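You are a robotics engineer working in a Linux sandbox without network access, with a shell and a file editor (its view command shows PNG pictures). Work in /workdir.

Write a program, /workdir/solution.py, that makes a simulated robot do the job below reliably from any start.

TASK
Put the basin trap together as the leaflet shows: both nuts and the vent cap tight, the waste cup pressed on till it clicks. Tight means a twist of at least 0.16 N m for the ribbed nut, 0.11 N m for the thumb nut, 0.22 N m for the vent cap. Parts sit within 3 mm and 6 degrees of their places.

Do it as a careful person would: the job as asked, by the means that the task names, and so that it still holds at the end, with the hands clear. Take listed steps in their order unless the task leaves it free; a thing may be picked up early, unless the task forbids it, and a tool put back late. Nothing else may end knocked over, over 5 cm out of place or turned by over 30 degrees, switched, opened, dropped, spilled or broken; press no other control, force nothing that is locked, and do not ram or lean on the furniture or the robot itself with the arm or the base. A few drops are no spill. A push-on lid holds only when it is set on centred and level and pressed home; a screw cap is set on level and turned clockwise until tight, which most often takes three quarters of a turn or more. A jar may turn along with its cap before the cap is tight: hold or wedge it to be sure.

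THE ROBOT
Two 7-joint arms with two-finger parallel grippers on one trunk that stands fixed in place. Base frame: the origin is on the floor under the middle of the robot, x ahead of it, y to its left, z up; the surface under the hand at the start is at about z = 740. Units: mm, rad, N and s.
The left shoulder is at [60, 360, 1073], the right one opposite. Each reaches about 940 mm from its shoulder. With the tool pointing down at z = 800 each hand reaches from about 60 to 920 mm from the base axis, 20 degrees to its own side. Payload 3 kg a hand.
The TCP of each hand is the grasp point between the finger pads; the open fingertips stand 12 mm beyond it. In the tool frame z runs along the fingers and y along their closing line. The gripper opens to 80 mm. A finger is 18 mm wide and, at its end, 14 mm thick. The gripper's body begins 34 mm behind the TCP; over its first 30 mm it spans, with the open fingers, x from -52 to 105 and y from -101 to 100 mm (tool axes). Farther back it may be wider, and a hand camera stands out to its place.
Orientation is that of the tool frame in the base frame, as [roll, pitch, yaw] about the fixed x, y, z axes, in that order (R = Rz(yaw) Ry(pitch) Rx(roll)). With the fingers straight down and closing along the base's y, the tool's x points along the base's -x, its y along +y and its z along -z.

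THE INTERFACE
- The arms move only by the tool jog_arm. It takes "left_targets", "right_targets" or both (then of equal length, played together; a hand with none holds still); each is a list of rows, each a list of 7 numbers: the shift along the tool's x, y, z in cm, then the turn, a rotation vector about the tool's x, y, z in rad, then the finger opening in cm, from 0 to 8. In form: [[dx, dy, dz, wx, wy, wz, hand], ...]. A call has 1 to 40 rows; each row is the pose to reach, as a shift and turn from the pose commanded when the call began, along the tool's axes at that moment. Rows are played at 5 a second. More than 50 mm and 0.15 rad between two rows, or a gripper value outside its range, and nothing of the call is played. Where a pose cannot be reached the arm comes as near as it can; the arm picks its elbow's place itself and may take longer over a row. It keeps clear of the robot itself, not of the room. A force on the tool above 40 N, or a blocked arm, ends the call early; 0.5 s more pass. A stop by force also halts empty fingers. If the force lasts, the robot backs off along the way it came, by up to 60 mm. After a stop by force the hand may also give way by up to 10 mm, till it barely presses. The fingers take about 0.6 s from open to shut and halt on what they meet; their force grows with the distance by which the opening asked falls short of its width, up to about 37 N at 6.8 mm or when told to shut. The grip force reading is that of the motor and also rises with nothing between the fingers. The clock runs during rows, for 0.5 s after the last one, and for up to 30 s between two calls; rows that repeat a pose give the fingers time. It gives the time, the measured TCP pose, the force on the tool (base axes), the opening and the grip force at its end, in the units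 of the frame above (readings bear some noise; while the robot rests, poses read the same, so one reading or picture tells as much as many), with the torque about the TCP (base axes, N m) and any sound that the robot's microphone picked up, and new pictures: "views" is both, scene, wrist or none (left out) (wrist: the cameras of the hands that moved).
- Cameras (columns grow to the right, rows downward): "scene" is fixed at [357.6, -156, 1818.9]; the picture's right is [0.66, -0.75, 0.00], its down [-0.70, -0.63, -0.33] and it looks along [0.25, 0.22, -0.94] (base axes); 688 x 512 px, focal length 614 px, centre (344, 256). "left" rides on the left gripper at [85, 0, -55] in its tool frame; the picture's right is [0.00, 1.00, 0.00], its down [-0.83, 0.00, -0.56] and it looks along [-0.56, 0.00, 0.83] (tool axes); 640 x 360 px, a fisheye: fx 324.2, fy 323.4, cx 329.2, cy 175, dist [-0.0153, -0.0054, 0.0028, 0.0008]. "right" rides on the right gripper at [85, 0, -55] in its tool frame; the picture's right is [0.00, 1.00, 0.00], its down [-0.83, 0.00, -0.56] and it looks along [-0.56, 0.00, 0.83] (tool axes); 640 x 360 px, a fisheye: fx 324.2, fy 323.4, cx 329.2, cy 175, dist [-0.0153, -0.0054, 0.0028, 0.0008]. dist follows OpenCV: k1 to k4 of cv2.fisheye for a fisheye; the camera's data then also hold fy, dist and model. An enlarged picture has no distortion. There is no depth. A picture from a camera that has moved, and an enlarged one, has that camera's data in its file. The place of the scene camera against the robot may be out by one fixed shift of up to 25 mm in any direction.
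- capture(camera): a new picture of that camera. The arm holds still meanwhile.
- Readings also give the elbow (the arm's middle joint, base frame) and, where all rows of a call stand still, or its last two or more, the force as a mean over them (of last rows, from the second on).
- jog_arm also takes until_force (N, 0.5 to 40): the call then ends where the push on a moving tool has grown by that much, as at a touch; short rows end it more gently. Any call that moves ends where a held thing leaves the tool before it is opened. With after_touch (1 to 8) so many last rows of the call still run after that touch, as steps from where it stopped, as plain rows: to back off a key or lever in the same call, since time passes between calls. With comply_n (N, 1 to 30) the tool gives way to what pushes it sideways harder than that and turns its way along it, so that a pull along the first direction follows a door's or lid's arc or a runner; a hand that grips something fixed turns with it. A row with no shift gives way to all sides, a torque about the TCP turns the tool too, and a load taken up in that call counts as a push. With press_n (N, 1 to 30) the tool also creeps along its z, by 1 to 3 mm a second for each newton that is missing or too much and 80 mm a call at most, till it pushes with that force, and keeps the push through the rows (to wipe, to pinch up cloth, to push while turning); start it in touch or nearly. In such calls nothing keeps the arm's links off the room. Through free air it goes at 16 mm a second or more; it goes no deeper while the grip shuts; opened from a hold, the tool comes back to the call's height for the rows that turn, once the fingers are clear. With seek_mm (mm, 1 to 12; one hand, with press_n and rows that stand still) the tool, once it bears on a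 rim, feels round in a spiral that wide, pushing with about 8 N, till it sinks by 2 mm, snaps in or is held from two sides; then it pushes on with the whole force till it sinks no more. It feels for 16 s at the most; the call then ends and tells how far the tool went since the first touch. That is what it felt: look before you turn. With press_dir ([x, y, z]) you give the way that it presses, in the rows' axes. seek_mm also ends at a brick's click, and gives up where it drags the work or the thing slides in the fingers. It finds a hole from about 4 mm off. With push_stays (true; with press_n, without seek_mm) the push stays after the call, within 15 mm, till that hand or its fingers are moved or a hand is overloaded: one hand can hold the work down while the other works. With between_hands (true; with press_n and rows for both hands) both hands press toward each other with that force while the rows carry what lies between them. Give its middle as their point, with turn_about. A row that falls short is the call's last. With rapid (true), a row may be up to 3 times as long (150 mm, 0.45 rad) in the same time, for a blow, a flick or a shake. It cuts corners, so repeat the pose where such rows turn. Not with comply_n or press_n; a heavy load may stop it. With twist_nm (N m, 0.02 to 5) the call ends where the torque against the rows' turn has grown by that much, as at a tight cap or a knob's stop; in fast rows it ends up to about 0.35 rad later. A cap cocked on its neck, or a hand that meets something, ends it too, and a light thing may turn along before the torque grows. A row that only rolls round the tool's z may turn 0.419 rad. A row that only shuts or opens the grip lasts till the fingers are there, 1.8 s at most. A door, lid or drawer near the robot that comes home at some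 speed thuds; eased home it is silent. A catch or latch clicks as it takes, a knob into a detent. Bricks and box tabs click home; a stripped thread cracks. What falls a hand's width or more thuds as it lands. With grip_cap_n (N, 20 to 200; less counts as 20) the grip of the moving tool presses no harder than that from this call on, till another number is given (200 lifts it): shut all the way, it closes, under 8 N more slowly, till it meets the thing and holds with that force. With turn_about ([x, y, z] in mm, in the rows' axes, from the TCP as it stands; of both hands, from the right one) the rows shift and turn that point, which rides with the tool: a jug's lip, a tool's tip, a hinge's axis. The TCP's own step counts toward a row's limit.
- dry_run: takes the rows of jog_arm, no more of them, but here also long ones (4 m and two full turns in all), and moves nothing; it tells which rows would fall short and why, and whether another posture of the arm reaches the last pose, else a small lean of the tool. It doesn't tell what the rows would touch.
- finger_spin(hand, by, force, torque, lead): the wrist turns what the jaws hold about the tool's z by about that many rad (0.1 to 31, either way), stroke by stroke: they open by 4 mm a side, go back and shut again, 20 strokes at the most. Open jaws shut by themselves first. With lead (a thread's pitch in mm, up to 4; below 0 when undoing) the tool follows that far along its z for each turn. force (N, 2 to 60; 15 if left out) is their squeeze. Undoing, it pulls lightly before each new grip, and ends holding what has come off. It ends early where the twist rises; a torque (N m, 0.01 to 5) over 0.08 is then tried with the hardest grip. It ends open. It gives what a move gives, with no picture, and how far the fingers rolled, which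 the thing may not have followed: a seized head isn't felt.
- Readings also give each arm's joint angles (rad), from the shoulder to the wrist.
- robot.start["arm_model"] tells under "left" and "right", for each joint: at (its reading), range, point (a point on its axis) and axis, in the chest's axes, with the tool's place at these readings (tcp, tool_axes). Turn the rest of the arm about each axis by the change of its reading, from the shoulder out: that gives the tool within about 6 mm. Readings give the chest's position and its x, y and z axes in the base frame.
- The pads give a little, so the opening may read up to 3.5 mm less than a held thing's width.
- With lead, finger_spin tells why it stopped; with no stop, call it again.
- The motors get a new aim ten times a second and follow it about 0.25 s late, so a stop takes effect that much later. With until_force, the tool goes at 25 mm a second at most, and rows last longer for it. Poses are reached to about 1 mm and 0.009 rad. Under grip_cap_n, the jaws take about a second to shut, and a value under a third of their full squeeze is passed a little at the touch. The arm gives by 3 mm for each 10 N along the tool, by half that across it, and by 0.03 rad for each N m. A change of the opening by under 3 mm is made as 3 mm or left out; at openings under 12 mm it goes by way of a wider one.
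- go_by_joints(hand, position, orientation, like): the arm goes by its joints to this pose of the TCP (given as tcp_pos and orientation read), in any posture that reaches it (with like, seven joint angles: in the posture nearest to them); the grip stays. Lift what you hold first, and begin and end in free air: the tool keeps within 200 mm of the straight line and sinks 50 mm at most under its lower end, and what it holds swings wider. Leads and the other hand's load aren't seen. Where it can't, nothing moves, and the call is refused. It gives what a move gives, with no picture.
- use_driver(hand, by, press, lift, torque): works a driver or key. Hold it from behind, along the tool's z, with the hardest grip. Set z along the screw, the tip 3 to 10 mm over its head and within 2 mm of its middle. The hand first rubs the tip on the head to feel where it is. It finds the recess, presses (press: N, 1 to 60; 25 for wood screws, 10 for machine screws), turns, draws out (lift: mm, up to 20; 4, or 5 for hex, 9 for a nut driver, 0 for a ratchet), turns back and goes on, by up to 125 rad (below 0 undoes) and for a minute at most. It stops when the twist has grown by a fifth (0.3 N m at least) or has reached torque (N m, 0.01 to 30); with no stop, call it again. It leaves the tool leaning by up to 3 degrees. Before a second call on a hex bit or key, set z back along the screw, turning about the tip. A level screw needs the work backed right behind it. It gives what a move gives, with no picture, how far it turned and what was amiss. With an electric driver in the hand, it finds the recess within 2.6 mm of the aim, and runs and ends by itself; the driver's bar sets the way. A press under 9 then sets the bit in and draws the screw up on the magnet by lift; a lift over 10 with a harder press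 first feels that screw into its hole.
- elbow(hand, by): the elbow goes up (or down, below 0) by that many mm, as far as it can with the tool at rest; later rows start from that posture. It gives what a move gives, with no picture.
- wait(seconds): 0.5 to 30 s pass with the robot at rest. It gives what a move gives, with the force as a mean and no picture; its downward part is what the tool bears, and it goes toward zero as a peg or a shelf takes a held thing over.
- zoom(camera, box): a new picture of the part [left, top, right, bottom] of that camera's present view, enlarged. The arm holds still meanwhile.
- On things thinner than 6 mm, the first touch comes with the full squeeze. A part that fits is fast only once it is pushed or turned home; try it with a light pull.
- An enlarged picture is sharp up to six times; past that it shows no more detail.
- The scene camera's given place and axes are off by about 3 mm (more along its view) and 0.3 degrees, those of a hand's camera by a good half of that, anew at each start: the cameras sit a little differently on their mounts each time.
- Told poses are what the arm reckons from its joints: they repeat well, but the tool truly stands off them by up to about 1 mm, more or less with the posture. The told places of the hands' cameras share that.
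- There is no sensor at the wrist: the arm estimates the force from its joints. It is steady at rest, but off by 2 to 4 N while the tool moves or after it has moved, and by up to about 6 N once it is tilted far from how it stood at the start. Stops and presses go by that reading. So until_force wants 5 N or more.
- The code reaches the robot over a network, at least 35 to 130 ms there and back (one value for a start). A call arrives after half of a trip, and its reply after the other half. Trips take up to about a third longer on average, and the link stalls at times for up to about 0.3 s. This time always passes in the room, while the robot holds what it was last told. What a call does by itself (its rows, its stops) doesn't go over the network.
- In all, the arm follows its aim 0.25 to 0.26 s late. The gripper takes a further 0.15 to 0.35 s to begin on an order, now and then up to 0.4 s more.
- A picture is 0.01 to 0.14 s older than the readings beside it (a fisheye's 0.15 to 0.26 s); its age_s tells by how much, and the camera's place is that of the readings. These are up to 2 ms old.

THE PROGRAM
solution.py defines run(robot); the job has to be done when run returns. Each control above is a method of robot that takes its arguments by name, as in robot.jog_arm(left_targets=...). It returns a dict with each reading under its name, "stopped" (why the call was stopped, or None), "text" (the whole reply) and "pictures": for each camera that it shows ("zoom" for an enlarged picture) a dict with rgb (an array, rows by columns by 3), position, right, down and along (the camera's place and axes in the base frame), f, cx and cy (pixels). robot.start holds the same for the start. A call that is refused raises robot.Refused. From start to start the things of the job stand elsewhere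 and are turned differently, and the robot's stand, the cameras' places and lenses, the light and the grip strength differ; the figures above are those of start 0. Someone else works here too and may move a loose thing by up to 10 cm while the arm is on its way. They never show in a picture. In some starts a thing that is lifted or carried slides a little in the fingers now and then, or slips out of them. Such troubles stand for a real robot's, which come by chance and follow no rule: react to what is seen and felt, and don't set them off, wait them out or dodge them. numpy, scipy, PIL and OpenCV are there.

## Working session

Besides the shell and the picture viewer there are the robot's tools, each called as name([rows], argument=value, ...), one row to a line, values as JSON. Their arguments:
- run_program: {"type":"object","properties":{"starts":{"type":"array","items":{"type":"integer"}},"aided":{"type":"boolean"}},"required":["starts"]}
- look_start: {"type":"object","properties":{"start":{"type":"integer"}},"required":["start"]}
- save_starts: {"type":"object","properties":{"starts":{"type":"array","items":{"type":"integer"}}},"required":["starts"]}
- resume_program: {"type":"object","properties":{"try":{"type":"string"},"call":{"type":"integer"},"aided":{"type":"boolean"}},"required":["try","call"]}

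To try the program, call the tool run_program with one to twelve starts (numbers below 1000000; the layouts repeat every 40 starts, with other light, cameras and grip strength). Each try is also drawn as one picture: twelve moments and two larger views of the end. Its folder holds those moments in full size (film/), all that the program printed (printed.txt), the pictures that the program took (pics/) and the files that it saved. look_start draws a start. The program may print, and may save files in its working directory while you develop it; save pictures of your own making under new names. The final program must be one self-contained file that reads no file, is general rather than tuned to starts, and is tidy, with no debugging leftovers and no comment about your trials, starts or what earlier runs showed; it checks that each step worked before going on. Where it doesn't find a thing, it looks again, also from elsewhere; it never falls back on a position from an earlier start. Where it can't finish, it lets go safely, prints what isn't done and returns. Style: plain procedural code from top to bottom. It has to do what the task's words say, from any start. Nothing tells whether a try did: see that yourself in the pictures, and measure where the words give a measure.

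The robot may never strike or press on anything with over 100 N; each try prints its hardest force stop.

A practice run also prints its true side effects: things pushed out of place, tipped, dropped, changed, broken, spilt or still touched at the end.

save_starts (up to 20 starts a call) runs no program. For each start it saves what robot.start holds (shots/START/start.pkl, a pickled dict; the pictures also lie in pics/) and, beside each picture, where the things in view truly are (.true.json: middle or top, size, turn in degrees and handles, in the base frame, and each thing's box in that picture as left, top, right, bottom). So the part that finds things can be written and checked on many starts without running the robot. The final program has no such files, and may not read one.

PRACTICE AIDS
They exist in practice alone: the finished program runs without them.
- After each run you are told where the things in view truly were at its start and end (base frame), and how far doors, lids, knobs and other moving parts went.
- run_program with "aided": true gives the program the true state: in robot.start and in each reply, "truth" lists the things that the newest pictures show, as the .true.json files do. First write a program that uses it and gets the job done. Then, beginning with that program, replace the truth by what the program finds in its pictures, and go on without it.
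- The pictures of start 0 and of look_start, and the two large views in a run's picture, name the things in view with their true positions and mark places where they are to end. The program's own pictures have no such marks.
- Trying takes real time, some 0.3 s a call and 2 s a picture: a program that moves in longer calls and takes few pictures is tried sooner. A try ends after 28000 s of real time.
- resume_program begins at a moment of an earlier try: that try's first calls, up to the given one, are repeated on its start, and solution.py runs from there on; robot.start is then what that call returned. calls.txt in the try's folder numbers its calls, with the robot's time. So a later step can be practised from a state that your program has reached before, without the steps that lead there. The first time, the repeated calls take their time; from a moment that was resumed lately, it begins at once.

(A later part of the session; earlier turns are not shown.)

run_program(starts=[732,733,734,735,736,737,738,739], aided=true)

```text
start 732: the program ran to its end; ended at 630 s after 234 calls; force stops 0; side effects: none; picture: runs/073_start732/film.png
truly, at the start (base frame, mm): inlet pipe middle [521.0, -25.0, 782.0], turned 121.0 degrees; blue washer middle [654.0, 140.0, 761.0], turned -86.0 degrees; red ring middle [637.0, 379.0, 759.0], turned -86.0 degrees; valve seat middle [449.0, -80.0, 752.0], turned -162.0 degrees; valve float middle [729.0, -264.0, 756.0], turned -144.0 degrees; black gasket middle [648.0, 217.0, 760.0], turned -86.0 degrees; strainer middle [642.0, 302.0, 762.0], turned -86.0 degrees; drain cover middle [581.0, -211.0, 751.0], turned 99.0 degrees; ribbed nut middle [759.0, 428.0, 753.0], turned 140.0 degrees;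 vent cap middle [524.0, -392.0, 761.0], turned 99.0 degrees; waste cup middle [473.0, 147.0, 774.0], turned 28.0 degrees; thumb nut middle [731.0, -117.0, 746.0], turned 66.0 degrees; ribbed board middle [646.0, 257.0, 748.0], turned -86.0 degrees
truly, at the end (base frame, mm): inlet pipe middle [521.0, -25.0, 782.0], turned 121.0 degrees; blue washer middle [540.0, 232.0, 744.0], turned -97.0 degrees; red ring middle [480.0, 52.0, 742.0], turned -91.0 degrees; valve seat middle [449.0, -80.0, 752.0], turned -162.0 degrees; valve float middle [729.0, -264.0, 756.0], turned -144.0 degrees; black gasket middle [455.0, -76.0, 743.0], turned -177.0 degrees; strainer middle [642.0, 302.0, 762.0], turned -86.0 degrees; drain cover middle [581.0, -211.0, 751.0], turned 99.0 degrees; ribbed nut middle [759.0, 428.0, 753.0], turned 140.0 degrees; vent cap middle [524.0, -392.0, 761.0], turned 99.0 degrees; waste cup middle [473.0, 147.0, 774.0], turned 28.0 degrees; thumb nut middle [731.0, -117.0, 746.0], turned 66.0 degrees
Trouble: the black gasket is not to be seen.
Trouble: the black gasket is not to be seen.
Trouble: the black gasket is not to be seen.
Trouble: the black gasket is not to be seen.
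Trouble: the black gasket is not to be seen.

start 733: the program ran to its end; ended at 413 s after 162 calls; force stops 0; side effects: none; picture: runs/073_start733/film.png
truly, at the start (base frame, mm): inlet pipe middle [586.0, 279.0, 782.0], turned 83.0 degrees; blue washer middle [812.0, 138.0, 761.0], turned -65.0 degrees; red ring middle [712.0, 356.0, 759.0], turned -65.0 degrees; valve seat middle [589.0, -119.0, 752.0], turned -178.0 degrees; valve float middle [599.0, -440.0, 756.0], turned -163.0 degrees; black gasket middle [779.0, 209.0, 760.0], turned -65.0 degrees; strainer middle [744.0, 286.0, 762.0], turned -65.0 degrees; drain cover middle [661.0, -335.0, 751.0], turned 113.0 degrees; ribbed nut middle [608.0, 9.0, 753.0], turned -63.0 degrees; vent cap middle [792.0, -250.0, 761.0], turned -106.0 degrees; waste cup middle [606.0, 418.0, 774.0], turned -146.0 degrees; thumb nut middle [698.0, -182.0, 746.0], turned -144.0 degrees; ribbed board middle [762.0, 245.0, 748.0], turned -65.0 degrees
truly, at the end (base frame, mm): 
Trouble: the black gasket is not where it should be.

start 734: the program ran to its end; ended at 375 s after 146 calls; force stops 0; side effects: none; picture: runs/073_start734/film.png
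truly, at the start (base frame, mm): inlet pipe middle [783.0, 16.0, 782.0], turned -119.0 degrees; blue washer middle [622.0, 153.0, 761.0], turned -91.0 degrees; red ring middle [625.0, 393.0, 759.0], turned -91.0 degrees; valve seat middle [682.0, -226.0, 752.0], turned -90.0 degrees; valve float middle [594.0, -218.0, 756.0], turned 57.0 degrees; black gasket middle [623.0, 231.0, 760.0], turned -91.0 degrees; strainer middle [624.0, 316.0, 762.0], turned -91.0 degrees; drain cover middle [524.0, -252.0, 751.0], turned -128.0 degrees; ribbed nut middle [512.0, 49.0, 753.0], turned -116.0 degrees; vent cap middle [756.0, -110.0, 761.0], turned -157.0 degrees; waste cup middle [496.0, 187.0, 774.0], turned 40.0 degrees; thumb nut middle [511.0, -136.0, 746.0], turned 25.0 degrees; ribbed board middle [623.0, 271.0, 748.0], turned -91.0 degrees
truly, at the end (base frame, mm): inlet pipe middle [783.0, 16.0, 782.0], turned -119.0 degrees; blue washer middle [509.0, 291.0, 744.0], turned -78.0 degrees; red ring middle [480.0, -40.0, 742.0], turned 147.0 degrees; valve seat middle [682.0, -226.0, 752.0], turned -90.0 degrees; valve float middle [594.0, -218.0, 756.0], turned 57.0 degrees; black gasket middle [749.0, 170.0, 743.0], turned -75.0 degrees; strainer middle [624.0, 316.0, 762.0], turned -91.0 degrees; drain cover middle [524.0, -252.0, 751.0], turned -128.0 degrees; ribbed nut middle [512.0, 74.0, 753.0], turned -105.0 degrees; vent cap middle [756.0, -110.0, 761.0], turned -157.0 degrees; waste cup middle [496.0, 187.0, 774.0], turned 40.0 degrees; thumb nut middle [511.0, -136.0, 746.0], turned 25.0 degrees
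Trouble: the red ring slipped out of the fingers.

start 735: the program ran to its end; ended at 296 s after 125 calls; force stops 0; side effects: none; picture: runs/073_start735/film.png
truly, at the start (base frame, mm): inlet pipe middle [536.0, 406.0, 782.0], turned 146.0 degrees; blue washer middle [758.0, 216.0, 761.0], turned -110.0 degrees; red ring middle [841.0, 441.0, 759.0], turned -110.0 degrees; valve seat middle [738.0, -76.0, 752.0], turned -27.0 degrees; valve float middle [601.0, 7.0, 756.0], turned -18.0 degrees; black gasket middle [785.0, 289.0, 760.0], turned -110.0 degrees; strainer middle [814.0, 369.0, 762.0], turned -110.0 degrees; drain cover middle [590.0, -300.0, 751.0], turned -15.0 degrees; ribbed nut middle [561.0, 231.0, 753.0], turned 27.0 degrees; vent cap middle [506.0, 45.0, 761.0], turned 55.0 degrees; waste cup middle [672.0, 366.0, 774.0], turned -91.0 degrees; thumb nut middle [609.0, -103.0, 746.0], turned 124.0 degrees; ribbed board middle [798.0, 326.0, 748.0], turned -110.0 degrees
truly, at the end (base frame, mm): inlet pipe middle [535.0, 405.0, 782.0], turned 146.0 degrees; blue washer middle [660.0, 259.0, 744.0], turned -122.0 degrees; red ring middle [539.0, 140.0, 742.0], turned 127.0 degrees; valve seat middle [738.0, -76.0, 752.0], turned -27.0 degrees; valve float middle [601.0, 7.0, 756.0], turned -18.0 degrees; black gasket middle [509.0, 319.0, 743.0], turned 154.0 degrees; strainer middle [814.0, 369.0, 762.0], turned -110.0 degrees; drain cover middle [590.0, -300.0, 751.0], turned -15.0 degrees; ribbed nut middle [561.0, 231.0, 753.0], turned 27.0 degrees; vent cap middle [506.0, 45.0, 761.0], turned 55.0 degrees; waste cup middle [672.0, 366.0, 774.0], turned -91.0 degrees; thumb nut middle [609.0, -103.0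, 746.0], turned 124.0 degrees

start 736: the program ran to its end; ended at 587 s after 228 calls; force stops 0; side effects: none; picture: runs/073_start736/film.png
truly, at the start (base frame, mm): inlet pipe middle [453.0, 185.0, 782.0], turned 116.0 degrees; blue washer middle [693.0, 236.0, 761.0], turned -70.0 degrees; red ring middle [609.0, 461.0, 759.0], turned -70.0 degrees; valve seat middle [398.0, -8.0, 752.0], turned 66.0 degrees; valve float middle [681.0, 121.0, 756.0], turned -127.0 degrees; black gasket middle [666.0, 309.0, 760.0], turned -70.0 degrees; strainer middle [636.0, 389.0, 762.0], turned -70.0 degrees; drain cover middle [694.0, -82.0, 751.0], turned 46.0 degrees; ribbed nut middle [646.0, 575.0, 753.0], turned 126.0 degrees; vent cap middle [415.0, -231.0, 761.0], turned -137.0 degrees; waste cup middle [474.0, 59.0, 774.0], turned -175.0 degrees; thumb nut middle [474.0, 282.0, 746.0], turned -155.0 degrees; ribbed board middle [652.0, 347.0, 748.0], turned -70.0 degrees
truly, at the end (base frame, mm): inlet pipe middle [453.0, 185.0, 782.0], turned 116.0 degrees; blue washer middle [539.0, 351.0, 744.0], turned -60.0 degrees; red ring middle [398.0, -5.0, 756.0], turned -142.0 degrees; valve seat middle [399.0, 1.0, 752.0], turned 62.0 degrees; valve float middle [681.0, 121.0, 756.0], turned -127.0 degrees; black gasket middle [570.0, 261.0, 743.0], turned -76.0 degrees; strainer middle [636.0, 389.0, 762.0], turned -70.0 degrees; drain cover middle [694.0, -82.0, 751.0], turned 46.0 degrees; ribbed nut middle [646.0, 575.0, 753.0], turned 126.0 degrees; vent cap middle [415.0, -231.0, 761.0], turned -137.0 degrees; waste cup middle [474.0, 59.0, 774.0], turned -175.0 degrees; thumb nut middle [474.0, 282.0, 746.0], turned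 -155.0 degrees
Trouble: the red ring is not to be seen.
Trouble: the red ring is not to be seen.
Trouble: the red ring is not to be seen.
Trouble: the red ring is not to be seen.
Trouble: the red ring is not to be seen.

start 737: the program ran to its end; ended at 221 s after 90 calls; force stops 0; side effects: none; picture: runs/073_start737/film.png
truly, at the start (base frame, mm): inlet pipe middle [410.0, 467.0, 782.0], turned 15.0 degrees; blue washer middle [750.0, 165.0, 761.0], turned -88.0 degrees; red ring middle [742.0, 405.0, 759.0], turned -88.0 degrees; valve seat middle [662.0, -302.0, 752.0], turned -114.0 degrees; valve float middle [415.0, 73.0, 756.0], turned -162.0 degrees; black gasket middle [747.0, 243.0, 760.0], turned -88.0 degrees; strainer middle [744.0, 328.0, 762.0], turned -88.0 degrees; drain cover middle [495.0, -287.0, 751.0], turned -96.0 degrees; ribbed nut middle [452.0, 258.0, 753.0], turned 11.0 degrees; vent cap middle [419.0, -397.0, 761.0], turned 156.0 degrees; waste cup middle [595.0, 223.0, 774.0], turned 79.0 degrees; thumb nut middle [625.0, -226.0, 746.0], turned 91.0 degrees; ribbed board middle [746.0, 283.0, 748.0], turned -88.0 degrees; leaflet middle [842.0, -146.0, 873.0], turned -78.0 degrees
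truly, at the end (base frame, mm): inlet pipe middle [410.0, 467.0, 782.0], turned 15.0 degrees; blue washer middle [480.0, -158.0, 744.0], turned -44.0 degrees; red ring middle [451.0, -69.0, 742.0], turned -75.0 degrees; valve seat middle [662.0, -302.0, 752.0], turned -114.0 degrees; valve float middle [415.0, 73.0, 756.0], turned -162.0 degrees; black gasket middle [480.0, 138.0, 743.0], turned -124.0 degrees; strainer middle [744.0, 328.0, 762.0], turned -88.0 degrees; drain cover middle [495.0, -287.0, 751.0], turned -96.0 degrees; ribbed nut middle [452.0, 258.0, 753.0], turned 11.0 degrees; vent cap middle [419.0, -397.0, 761.0], turned 156.0 degrees; waste cup middle [595.0, 223.0, 774.0], turned 79.0 degrees; thumb nut middle [625.0, -226.0, 746.0], turned 91.0 degrees

start 738: the program ran to its end; ended at 574 s after 218 calls; force stops 0; side effects: none; picture: runs/073_start738/film.png
truly, at the start (base frame, mm): inlet pipe middle [671.0, 218.0, 782.0], turned 87.0 degrees; blue washer middle [799.0, 238.0, 761.0], turned -97.0 degrees; red ring middle [830.0, 476.0, 759.0], turned -97.0 degrees; valve seat middle [780.0, -330.0, 752.0], turned -177.0 degrees; valve float middle [814.0, -140.0, 756.0], turned 96.0 degrees; black gasket middle [809.0, 316.0, 760.0], turned -97.0 degrees; strainer middle [820.0, 400.0, 762.0], turned -97.0 degrees; drain cover middle [676.0, -15.0, 751.0], turned -148.0 degrees; ribbed nut middle [554.0, -3.0, 753.0], turned 164.0 degrees; vent cap middle [697.0, -207.0, 761.0], turned -58.0 degrees; waste cup middle [937.0, 240.0, 774.0], turned 176.0 degrees; thumb nut middle [621.0, 221.0, 746.0], turned 55.0 degrees; ribbed board middle [814.0, 355.0, 748.0], turned -97.0 degrees
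truly, at the end (base frame, mm): inlet pipe middle [671.0, 218.0, 782.0], turned 87.0 degrees; blue washer middle [629.0, 112.0, 744.0], turned 174.0 degrees; red ring middle [659.0, 351.0, 742.0], turned 165.0 degrees; valve seat middle [780.0, -330.0, 752.0], turned -177.0 degrees; valve float middle [814.0, -140.0, 756.0], turned 96.0 degrees; black gasket middle [679.0, -206.0, 766.0], turned 73.0 degrees; strainer middle [820.0, 400.0, 762.0], turned -97.0 degrees; drain cover middle [676.0, -15.0, 751.0], turned -148.0 degrees; ribbed nut middle [554.0, -3.0, 753.0], turned 164.0 degrees; vent cap middle [704.0, -205.0, 761.0], turned -59.0 degrees; waste cup middle [937.0, 240.0, 774.0], turned 176.0 degrees; thumb nut middle [621.0, 221.0, 746.0], turned 55.0 degrees
Trouble: the black gasket is not to be seen.
Trouble: the black gasket is not to be seen.
Trouble: the black gasket is not to be seen.
Trouble: the black gasket is not to be seen.
Trouble: the black gasket is not to be seen.

start 739: the program ran to its end; ended at 755 s after 277 calls; force stops 1, the hardest at 40 N; side effects: none; picture: runs/073_start739/film.png
truly, at the start (base frame, mm): inlet pipe middle [469.0, 356.0, 782.0], turned -16.0 degrees; blue washer middle [690.0, 320.0, 761.0], turned -89.0 degrees; red ring middle [683.0, 560.0, 759.0], turned -89.0 degrees; valve seat middle [494.0, 134.0, 752.0], turned 4.0 degrees; valve float middle [469.0, -187.0, 756.0], turned -13.0 degrees; black gasket middle [688.0, 398.0, 760.0], turned -89.0 degrees; strainer middle [685.0, 483.0, 762.0], turned -89.0 degrees; drain cover middle [514.0, -18.0, 751.0], turned -68.0 degrees; ribbed nut middle [581.0, 417.0, 753.0], turned -151.0 degrees; vent cap middle [573.0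, -280.0, 761.0], turned -92.0 degrees; waste cup middle [547.0, 270.0, 774.0], turned -6.0 degrees; thumb nut middle [679.0, -98.0, 746.0], turned -67.0 degrees; ribbed board middle [687.0, 438.0, 748.0], turned -89.0 degrees
truly, at the end (base frame, mm): inlet pipe middle [469.0, 356.0, 782.0], turned -16.0 degrees; blue washer middle [480.0, 442.0, 744.0], turned -90.0 degrees; red ring middle [479.0, -98.0, 742.0], turned -167.0 degrees; valve seat middle [494.0, 134.0, 752.0], turned 4.0 degrees; valve float middle [469.0, -187.0, 756.0], turned -13.0 degrees; black gasket middle [573.0, -110.0, 767.0], turned 5.0 degrees; strainer middle [685.0, 483.0, 762.0], turned -89.0 degrees; drain cover middle [514.0, -18.0, 751.0], turned -68.0 degrees; ribbed nut middle [581.0, 417.0, 753.0], turned -151.0 degrees; vent cap middle [571.0, -130.0, 761.0], turned 158.0 degrees; waste cup middle [547.0, 270.0, 774.0], turned -6.0 degrees; thumb nut middle [679.0, -98.0, 746.0], turned -67.0 degrees
Trouble: the black gasket is not where it should be.
Trouble: the black gasket is not to be seen.
Trouble: the black gasket is not to be seen.
Trouble: the black gasket is not to be seen.
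Trouble: the black gasket is not to be seen.
```

```bash
cd /workdir; for s in 732 733 734 735 736 737 738 739; do echo "--- $s"; grep -E "DROPPED|RESULT|no prop|TROUBLE in (bring|search)|== bring|-> \(array|aim_at (ring|washer|gasket).*up [3-9][0-9]|force on the tool" runs/073_start$s/log.txt | sed 's/array//g; s/d(tool).*tilt \[/[/' | cut -c1-150 | awk '/DROPPED/{f=1} f' | uniq -f3 | head -24; done
```

```text
--- 732
[74 t179] DROPPED gasket on seat [439.53 -85.86 766.94] tilt 67
[105 t262] !! TROUBLE in search the black gasket is not to be seen
[216 t580] RESULT gasket False calls 142 [455.0, -76.0, 743.0] 0
[219 t598]   FIT 61 aim_at washer [653.92 137.68 756.35] [0.2 0. ] up 0 share 0.99 sup 68 col 0.85  true [653.0, 140.0, 761.0] tilt 0
[226 t607] no prop no place
--- 733
[112 t278] DROPPED gasket on cup [618.79 446.59 767.09] tilt 68
[121 t298]   -> (([618.69, 445.51, 765.53]), ([0.38, 0.82, 0.42]))
[121 t298] == bring gasket
[121 t298] == bring cup
[136 t355]   FIT 25 aim_at gasket [628.43 450.54 773.26] [13.3 12.6] up 69 share 0.30 sup -79 col 0.16  true [632.0, 469.0, 743.0] tilt 180
[145 t379]   -> (([632.69, 470.55, 740.1 ]), ([0., 0., 1.]))
[147 t387]   FIT 34 aim_at gasket [632.82 470.69 738.86] [-0.   0.6] up 0 share 0.98 sup 82 col 0.83  true [632.0, 469.0, 743.0] tilt 180
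[154 t396] RESULT gasket True calls 42 [632.0, 471.0, 799.0] 179
--- 734
[59 t149] DROPPED ring on nut [502.96  34.8  761.65] tilt 66
[70 t178]   -> (([505.65,  36.87, 757.84]), ([-0.28, -0.75,  0.6 ]))
[70 t178] == bring ring
[74 t213]   FIT 19 aim_at ring [506.95  36.17 757.58] [ -2.5 -45.8] up 53 share 0.94 sup 81 col 0.92  true [505.0, 35.0, 759.0] tilt 53
[82 t228] !! TROUBLE in bring the red ring slipped out of the fingers
[95 t264]   -> (([476.11, -35.04, 740.08]), ([-0.,  0.,  1.]))
[99 t283]   FIT 28 aim_at ring [475.53 -34.02 739.2 ] [0.2 0.1] up 0 share 0.99 sup 76 col 0.93  true [476.0, -34.0, 742.0] tilt 0
[106 t292] RESULT ring True calls 47 [476.0, -34.0, 798.0] 0
[116 t317]   FIT 30 aim_at gasket [623.43 230.84 756.44] [-0.   0.1] up 0 share 0.99 sup 81 col 0.84  true [623.0, 231.0, 760.0] tilt 0
[123 t327] no prop no place
[131 t344]   FIT 32 aim_at washer [622.42 152.2  755.98] [0.1 0.2] up 0 share 0.99 sup 71 col 0.85  true [622.0, 153.0, 761.0] tilt 0
[138 t353] no prop no place
--- 735
[79 t192] DROPPED gasket on pipe [550.6  433.12 766.62] tilt 66
[88 t213]   -> (([549.41, 431.3 , 764.31]), ([0.33, 0.8 , 0.49]))
[92 t232]   FIT 21 aim_at gasket [549.02 431.85 763.45] [-0.   0.4] up 60 share 0.97 sup 70 col 0.78  true [551.0, 433.0, 765.0] tilt 61
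[100 t243] RESULT gasket True calls 21 [550.0, 433.0, 822.0] 61
[109 t264]   FIT 23 aim_at washer [757.89 216.39 756.55] [0.1 0.1] up 0 share 0.99 sup 73 col 0.89  true [758.0, 216.0, 761.0] tilt 0
[116 t273] no prop no place
--- 736
[75 t179] DROPPED ring on seat [393.34 -12.63 761.67] tilt 66
[102 t246] !! TROUBLE in search the red ring is not to be seen
[210 t540] RESULT ring False calls 135 [398.0, -5.0, 756.0] 40
[213 t554]   FIT 11 aim_at washer [693.47 235.16 756.13] [ 0.2 -0. ] up 0 share 0.99 sup 66 col 0.86  true [693.0, 236.0, 761.0] tilt 0
[220 t564] no prop no place
--- 737
--- 738
[92 t233] DROPPED gasket on cap [ 680.01 -205.65  767.2 ] tilt 70
[120 t304] !! TROUBLE in search the black gasket is not to be seen
[218 t574] RESULT gasket False calls 126 [679.0, -206.0, 766.0] 67
--- 739
[59 t154] DROPPED gasket on cap [ 553.05 -278.54  767.17] tilt 69
[74 t196]   -> (([ 556.26, -279.7 ,  765.98]), ([-0.92, -0.07,  0.38]))
[74 t196] == bring gasket
[74 t196] == bring cap
[91 t260]   FIT 30 aim_at gasket [ 545.78 -287.99  764.99] [-10.9  13.3] up 82 share 0.02 sup -65 col 0.00  true [573.0, -110.0, 767.0] tilt 77
[124 t345] !! TROUBLE in search the black gasket is not to be seen
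[215 t609] RESULT gasket False calls 156 [573.0, -110.0, 767.0] 77
[218 t626]   FIT 101 aim_at ring [684.08 558.81 756.48] [0.1 0.3] up 0 share 0.99 sup 79 col 0.94  true [683.0, 560.0, 759.0] tilt 0
[232 t656] DROPPED ring on cup [517.92 250.02 761.95] tilt 66
[241 t676]   -> (([519.08, 247.38, 761.05]), ([-0.76, -0.53,  0.37]))
[244 t689]   FIT 113 aim_at ring [518.74 247.29 760.46] [-13.1  -7.6] up 68 share 0.96 sup 51 col 0.90  true [516.0, 247.0, 762.0] tilt 68
[252 t700] RESULT ring True calls 20 [517.0, 246.0, 818.0] 67
[255 t709] put_down<clear_away  l [497.9 -91.8 753.8] w 5.7 F [0.8 2.5 0. ] {'until_force': 6} ['stopped in row 7 (left hand): the force on the tool p
[262 t723]   FIT 115 aim_at washer [690.4  318.71 756.43] [-0.1  0. ] up 0 share 0.99 sup 72 col 0.90  true [690.0, 320.0, 761.0] tilt 0
[269 t733] no prop no place
```

```bash
cd /workdir; ls; wc -l src/*; cat dev/mk.sh
```

```text
__pycache__
data
dev
pics
runs
shots
solution.py
src
start0
   199 src/10_shapes.py
   151 src/20_fit.py
   187 src/30_motion.py
   233 src/40_survey.py
   255 src/50_reach.py
   131 src/60_look.py
    97 src/65_search.py
   438 src/70_take.py
   301 src/80_mount.py
  1992 total
#!/bin/bash
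# dev build: src + logging (+ extra file given as argument); 'final' = src only
cd /workdir
if [ "$1" = final ]; then cat src/*.py > solution.py; else cat src/*.py $1 dev/log.py > solution.py; fi
python3 -m py_compile solution.py && python3 dev/lint.py
```

```bash
cd /workdir; cat src/40_survey.py
```

```text
# ---------------------------------------------------------------- finding things in wide pictures

# log(green / red), log(green / blue) and log(green), each less that of the table top: middles, then spreads.
COLOURS = {
    'table': ((0, 0, -0.1), (0.09, 0.08, 0.45)),
    'white': ((-0.25, -0.18, 0.3), (0.06, 0.07, 0.45)),
    'dark': ((-0.31, -0.08, -1.15), (0.11, 0.14, 0.42)),
    'wood': ((-0.47, 0.19, 0), (0.1, 0.13, 0.45)),
    'blue': ((-0.1, -0.58, -0.35), (0.16, 0.17, 0.4)),
    'red': ((-1.05, 0.08, -0.5), (0.22, 0.16, 0.4)),
    'green': ((0.3, 0.42, 0.0), (0.16, 0.15, 0.45)),
    'yellow': ((-0.43, 1.15, 0.1), (0.17, 0.36, 0.5)),
}
LOOKS = {'pipe': ('white', 'dark', 'blue'), 'washer': ('blue',), 'nut': ('white', 'dark'), 'ring': ('red',),
         'seat': ('green',), 'float': ('yellow',), 'cap': ('white', 'dark'), 'cup': ('white', 'dark', 'yellow'),
         'gasket': ('dark',), 'strainer': ('white', 'dark'), 'thumb': ('yellow',), 'cover': ('white', 'dark')}

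# The things that stay on the table are told by patches seen from above: colour, height, x and y ranges, weight.
# Their x points away from the robot and their y to its left.
PATCHES = {
    'trap': [('wood', 12, (-50, 50), (-110, 110), 2), ('wood', 12, (-62, 62), (-122, 122), -1),
             ('white', 100, (-18, 18), (-125, 62), 2), ('white', 100, (-30, 30), (-137, 74), -1)],
    'board': [('wood', 11, (-30, 30), (-145, 145), 2), ('wood', 11, (-40, 40), (-155, 155), -1),
              ('table', 11, (-30, 30), (-145, 145), -2), ('table', 11, (-40, 40), (-155, 155), 1)],
    'leaflet': [('table', 0, (-116, -96), (-210, 210), 1), ('table', 0, (-96, -76), (-210, 210), -1),
                ('white', 0, (-96, -76), (-210, 210), 0.5),
                ('table', 40, (-86, -46), (-230, 230), 1), ('table', 40, (-86, -46), (-210, 210), -1.5)],
}
# Their solid blocks, and the blocks round the trap's two necks: x, y and z ranges.
BLOCKS = {
    'trap': [((-50, 50), (-110, 110), (0, 12)), ((-33, 33), (-51, 51), (0, 59)), ((-22, 22), (-132, -45), (76, 128))],
    'board': [((-30, 30), (-145, 145), (0, 8)), ((-8, 8), (-145, 145), (0, 17))],
    'leaflet': [((-96 + 0.5 * z, 97), (-210, 210), (z, z + 5)) for z in range(0, 265, 5)],
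}
NECK_BLOCKS = [((-20, 20), (25, 66), (0, 122)), ((-20, 20), (-66, -25), (0, 145))]
CELL = 3.0
GRID = np.stack(np.meshgrid(np.arange(240, 1200, CELL), np.arange(-760, 860, CELL), indexing='ij'), -1)
BARE = np.zeros(GRID.shape[:2], bool)  # where the table top has been seen


def placed(name, points):
    """Points of a fixture's own frame in the base frame."""
    middle, yaw = FIXTURES[name]
    return middle + np.asarray(points, float) @ turn(UP * yaw).T


def ground(point):
    """The height of what a part would lie on at this place: the trap's stand, the board's rib or the table."""
    for name, top in (('trap', 12), ('board', 17)):
        middle, yaw = FIXTURES[name]
        x, y, z = BLOCKS[name][0]
        if (np.abs((point - middle) @ turn(UP * yaw))[:2] < [x[1], y[1]]).all():
            return TABLE + top
    return TABLE


def laid(name, place, axis):
    """The foot of a part with this axis that lies on the ground with its middle over a place."""
    foot = place - axis * HEIGHT[name] / 2
    return foot + UP * (ground(place) - hull_points(name, foot, axis)[:, 2].min())


def tint_of(rgb):
    light = np.log(cv2.GaussianBlur(rgb.astype(np.float32), (0, 0), 0.6) + 10)
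    return np.dstack([light[..., 1] - light[..., 0], light[..., 1] - light[..., 2], light[..., 1]])


def table_tint(rgb):
    """The tint that the green table top has in a wide picture."""
    tint = tint_of(rgb)
    greenish = (tint[..., 0] > 0.12) & (tint[..., 1] > 0.03)
    return np.median(tint[greenish] if greenish.any() else tint.reshape(-1, 3), 0)


def colour_maps(rgb, table):
    """For each colour, how likely each pixel is to be of it."""
    tint = tint_of(rgb) - table
    near = {colour: (1 + (((tint - np.float32(middle)) / np.float32(spread)) ** 2).sum(2) / 6) ** -5
            for colour, (middle, spread) in COLOURS.items()}
    total = sum(near.values()) + 1e-5
    return {colour: m / total for colour, m in near.items()}


def colour_share(picture, table, name, fit):
    """How much of what a close picture should show of a part has the part's colour."""
    frame = swing(UP, fit.axis)
    points = SKIN[name].reshape(-1, 3)[::3]
    points = points[in_sight(points, (picture['position'] - fit.foot) @ frame, [(name, 0), *stack_under(name, fit.foot)])]
    small = cv2.resize(picture['rgb'], None, fx=0.25, fy=0.25, interpolation=cv2.INTER_AREA)
    colours = colour_maps(small, table)
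    u, v = np.clip(project(picture, fit.foot + points @ frame.T) / 4, 0, np.array(small.shape[1::-1]) - 1).astype(int).T
    shown = picture['hidden'][4 * v, 4 * u] == 0
    return sum(colours[colour][v, u] for colour in LOOKS[name]) @ shown / (shown.sum() + 1)


def as_view(picture, hand_at, hand_axes, width):
    """A hand's wide picture with its colour maps; what the hand itself covers is marked as hidden."""
    view = dict(picture, colours=colour_maps(picture['rgb'], table_tint(picture['rgb'])))
    view['hidden'] = cv2.dilate(finger_mask(view, hand_at, hand_axes, width), np.ones((9, 9), np.uint8))
    view['hidden'][-36:] = 1
    view['hidden'][:, :16] = 1
    view['hidden'][:, -16:] = 1
    return view


def from_above(views, colours, z):
    """How much of these colours the views show, on the whole, at each cell of the level z."""
    points = np.dstack([GRID, np.full(GRID.shape[:2], z)])
    total, count = 0, 0.05
    for view in views:
        levels = view.setdefault('levels', {})
        if z not in levels:
            pixels = project(view, points).astype(np.float32)
            steep = unit(view['position'] - points)[..., 2].astype(np.float32)
            levels[z] = pixels, steep ** 4 * cv2.remap(1 - view['hidden'], pixels, None, cv2.INTER_NEAREST)
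        pixels, weight = levels[z]
        total = total + weight * cv2.remap(sum(view['colours'][c] for c in colours), pixels, None, cv2.INTER_LINEAR)
        count = count + weight
    return total / count


def find_fixture(views, name, allowed):
    """The foot's middle, the yaw and the fit (0 to 1) of the place among the allowed cells that suits a fixture best."""
    patches = PATCHES[name]
    maps = {(colour, z): from_above(views, [colour], TABLE + z) for colour, z, *_ in patches}
    reach = np.arange(-84, 85) * CELL
    x, y = np.meshgrid(reach, reach, indexing='ij')
    best = -1, None, None
    for yaw in np.radians(np.arange(-40, 41, 2)):
        u, v = x * np.cos(yaw) + y * np.sin(yaw), y * np.cos(yaw) - x * np.sin(yaw)
        kernels = {key: np.zeros(x.shape, np.float32) for key in maps}
        for colour, z, (u0, u1), (v0, v1), weight in patches:
            inside = np.minimum(np.minimum(u - u0, u1 - u), np.minimum(v - v0, v1 - v))
            kernels[colour, z] += weight * np.clip(inside / CELL + 0.5, 0, 1)
        score = sum(cv2.filter2D(maps[key], -1, kernels[key], borderType=cv2.BORDER_CONSTANT) for key in maps)
        score = np.where(allowed, score / sum(np.maximum(k, 0).sum() for k in kernels.values()), -1)
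        if score.max() > best[0]:
            best = float(score.max()), np.r_[GRID.reshape(-1, 2)[score.argmax()], TABLE], yaw
    return best[1], best[2], best[0]


def hide_fixtures(view, above=0.0):
    """Marks as hidden what the trap's body, the parts on it and the leaflet cover in a view, from this height upward."""
    for name in MOUNTED:
        paint_hull(view['hidden'], view, hull_points(name, *PARTS[name]))
    for name, blocks in (('trap', BLOCKS['trap'][1:] + NECK_BLOCKS), ('leaflet', BLOCKS['leaflet'])):
        for x, y, (low, high) in blocks:
            cuts = np.linspace(*y, 7)
            for piece in zip(cuts, cuts[1:]) if high > above else ():
                paint_hull(view['hidden'], view, placed(name, box_corners(x, piece, (max(low, above), high))))
    view['levels'] = {}


def outline_fit(views, name, foot, axis):
    """Shifts a part over the table to where its outline best bounds its colour in all views. Gives the foot and the fit."""
    rings = foot + SKIN[name] @ swing(UP, axis).T
    middle = middle_of(name, foot, axis)
    shifts = np.array([(x, y, 0) for x in range(-14, 15) for y in range(-14, 15)], float)
    total, count = np.zeros(len(shifts)), 0.15
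    for view in views:
        pixels = project(view, rings)
        low, high = pixels.min((0, 1)).astype(int) - 4, pixels.max((0, 1)).astype(int) + 6
        if (low < -20).any() or (high > [660, 380]).any():
            continue
        shape = np.zeros((high - low)[::-1], np.uint8)
        cv2.polylines(shape, np.round((pixels - low) * 16).astype(np.int32), True, 1, shift=4)
        shape = cv2.morphologyEx(shape, cv2.MORPH_CLOSE, np.ones((2, 2), np.uint8), anchor=(0, 0))
        inner = (shape - 0.2 * cv2.erode(shape, np.ones((7, 7), np.uint8))).astype(np.float32)
        outer = (cv2.dilate(shape, np.ones((7, 7), np.uint8)) - shape).astype(np.float32)
        size, centre = tuple(int(n) for n in high - low + 60), tuple(float(c) for c in (low + high - 1) / 2)
        seen = cv2.getRectSubPix(1 - view['hidden'].astype(np.float32), size, centre)
        seen[:max(0, 30 - low[1])] = 0
        colour = seen * cv2.getRectSubPix(sum(view['colours'][c] for c in LOOKS[name]), size, centre)
        sums = [cv2.matchTemplate(m, band / band.sum(), cv2.TM_CCORR) for band in (inner, outer) for m in (colour, seen)]
        u, v = np.clip(project(view, middle + shifts) - project(view, middle) + 30.5, 0, 60).astype(int).T
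        inside, inside_seen, outside, outside_seen = (s[v, u] for s in sums)
        weight = (inside_seen * outside_seen) * unit(view['position'] - middle)[2] ** 2
        total += weight * (inside / (inside_seen + 0.01) - outside / (outside_seen + 0.01))
        count = count + weight
    best = np.argmax(total / count)
    return foot + shifts[best], float((total / count)[best])


def likely_places(views, name):
    """Places on the table where a spot of the part's colour and size stands out."""
    r = np.hypot(*np.mgrid[-16:17, -16:17]) * CELL
    spot = (r <= RADIUS[name]) & (r >= (BORE[name] if name in RINGS else 0))
    halo = (r <= RADIUS[name] + 15) & ~spot
    spots = cv2.filter2D(from_above(views, LOOKS[name], TABLE + 18), -1, spot / spot.sum() - halo / halo.sum())
    on_table = cv2.GaussianBlur(from_above(views, ('table', 'wood'), TABLE), (0, 0), 35 / CELL) > 0.25
    peaks = np.flatnonzero((spots == cv2.dilate(spots, np.ones((11, 11), np.uint8))) & (spots > 0.08) & on_table)
    places = [GRID.reshape(-1, 2)[k] for k in peaks[np.argsort(-spots.ravel()[peaks])][:14]]
    return [np.r_[place, ground(np.r_[place, 0])] for place in places]


def find_parts(views, names):
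    """Shares the spots in the views out among these parts. Gives foot, axis and fit of each part that gets one."""
    places, found = [], {}
    for row, name in enumerate(names):
        for place in likely_places(views, name):
            foot, fit = outline_fit(views, name, place, UP)
            column = next((k for k, other in enumerate(places) if np.linalg.norm((other - foot)[:2]) < 19), len(places))
            if name in PARTS and fit > 0.3 and np.linalg.norm(PARTS[name][0] - foot) < 12:
                fit += 0.15
            if fit > 0.3 and fit > found.get((row, column), (0, 0, 0))[2]:
                found[row, column] = foot, UP, fit
                places += [foot] * (column == len(places))
    fits = np.zeros((len(names), len(places)))
    for key, (foot, axis, fit) in found.items():
        fits[key] = fit
    chosen = {names[key[0]]: found[key] for key in zip(*linear_sum_assignment(-fits ** 2)) if key in found}
    return {name: (foot, axis, fit) for name, (foot, axis, fit) in chosen.items()
            if all(np.linalg.norm(foot - other) > 19 or fit >= other_fit for other, _, other_fit in chosen.values())}


def likely_poses(views, name):
    """For each spot of the views that may be this part, standing or fallen, its poses there; the likeliest come first."""
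    axes = [leaning(tilt, towards) for tilt in ((0, 0.5, 1, 1.35) if name in RINGS else set(RESTS[name]))
            for towards in (np.radians(np.arange(0, 360, 30)) if np.sin(tilt) > 0.1 else [0])]
    others = [middle_of(other, *PARTS[other]) for other in STEPS if other in PARTS and other not in LAST_SEEN]
    spots = []
    for place in likely_places(views, name):
        if all(np.linalg.norm((place - other)[:2]) > 19 for other in others):
            poses = []
            for axis in axes:
                foot, fit = outline_fit(views, name, laid(name, place, axis), axis)
                foot, fit = outline_fit(views, name, foot, axis) if fit > 0.2 else (foot, fit)
                if all(np.linalg.norm((middle_of(name, foot, axis) - other)[:2]) > 19 for other in others):
                    poses.append((foot, axis, fit))
            spots.append(sorted(poses, key=lambda pose: -pose[2]))
    return sorted((poses for poses in spots if poses and poses[0][2] > 0.25), key=lambda poses: -poses[0][2])
```

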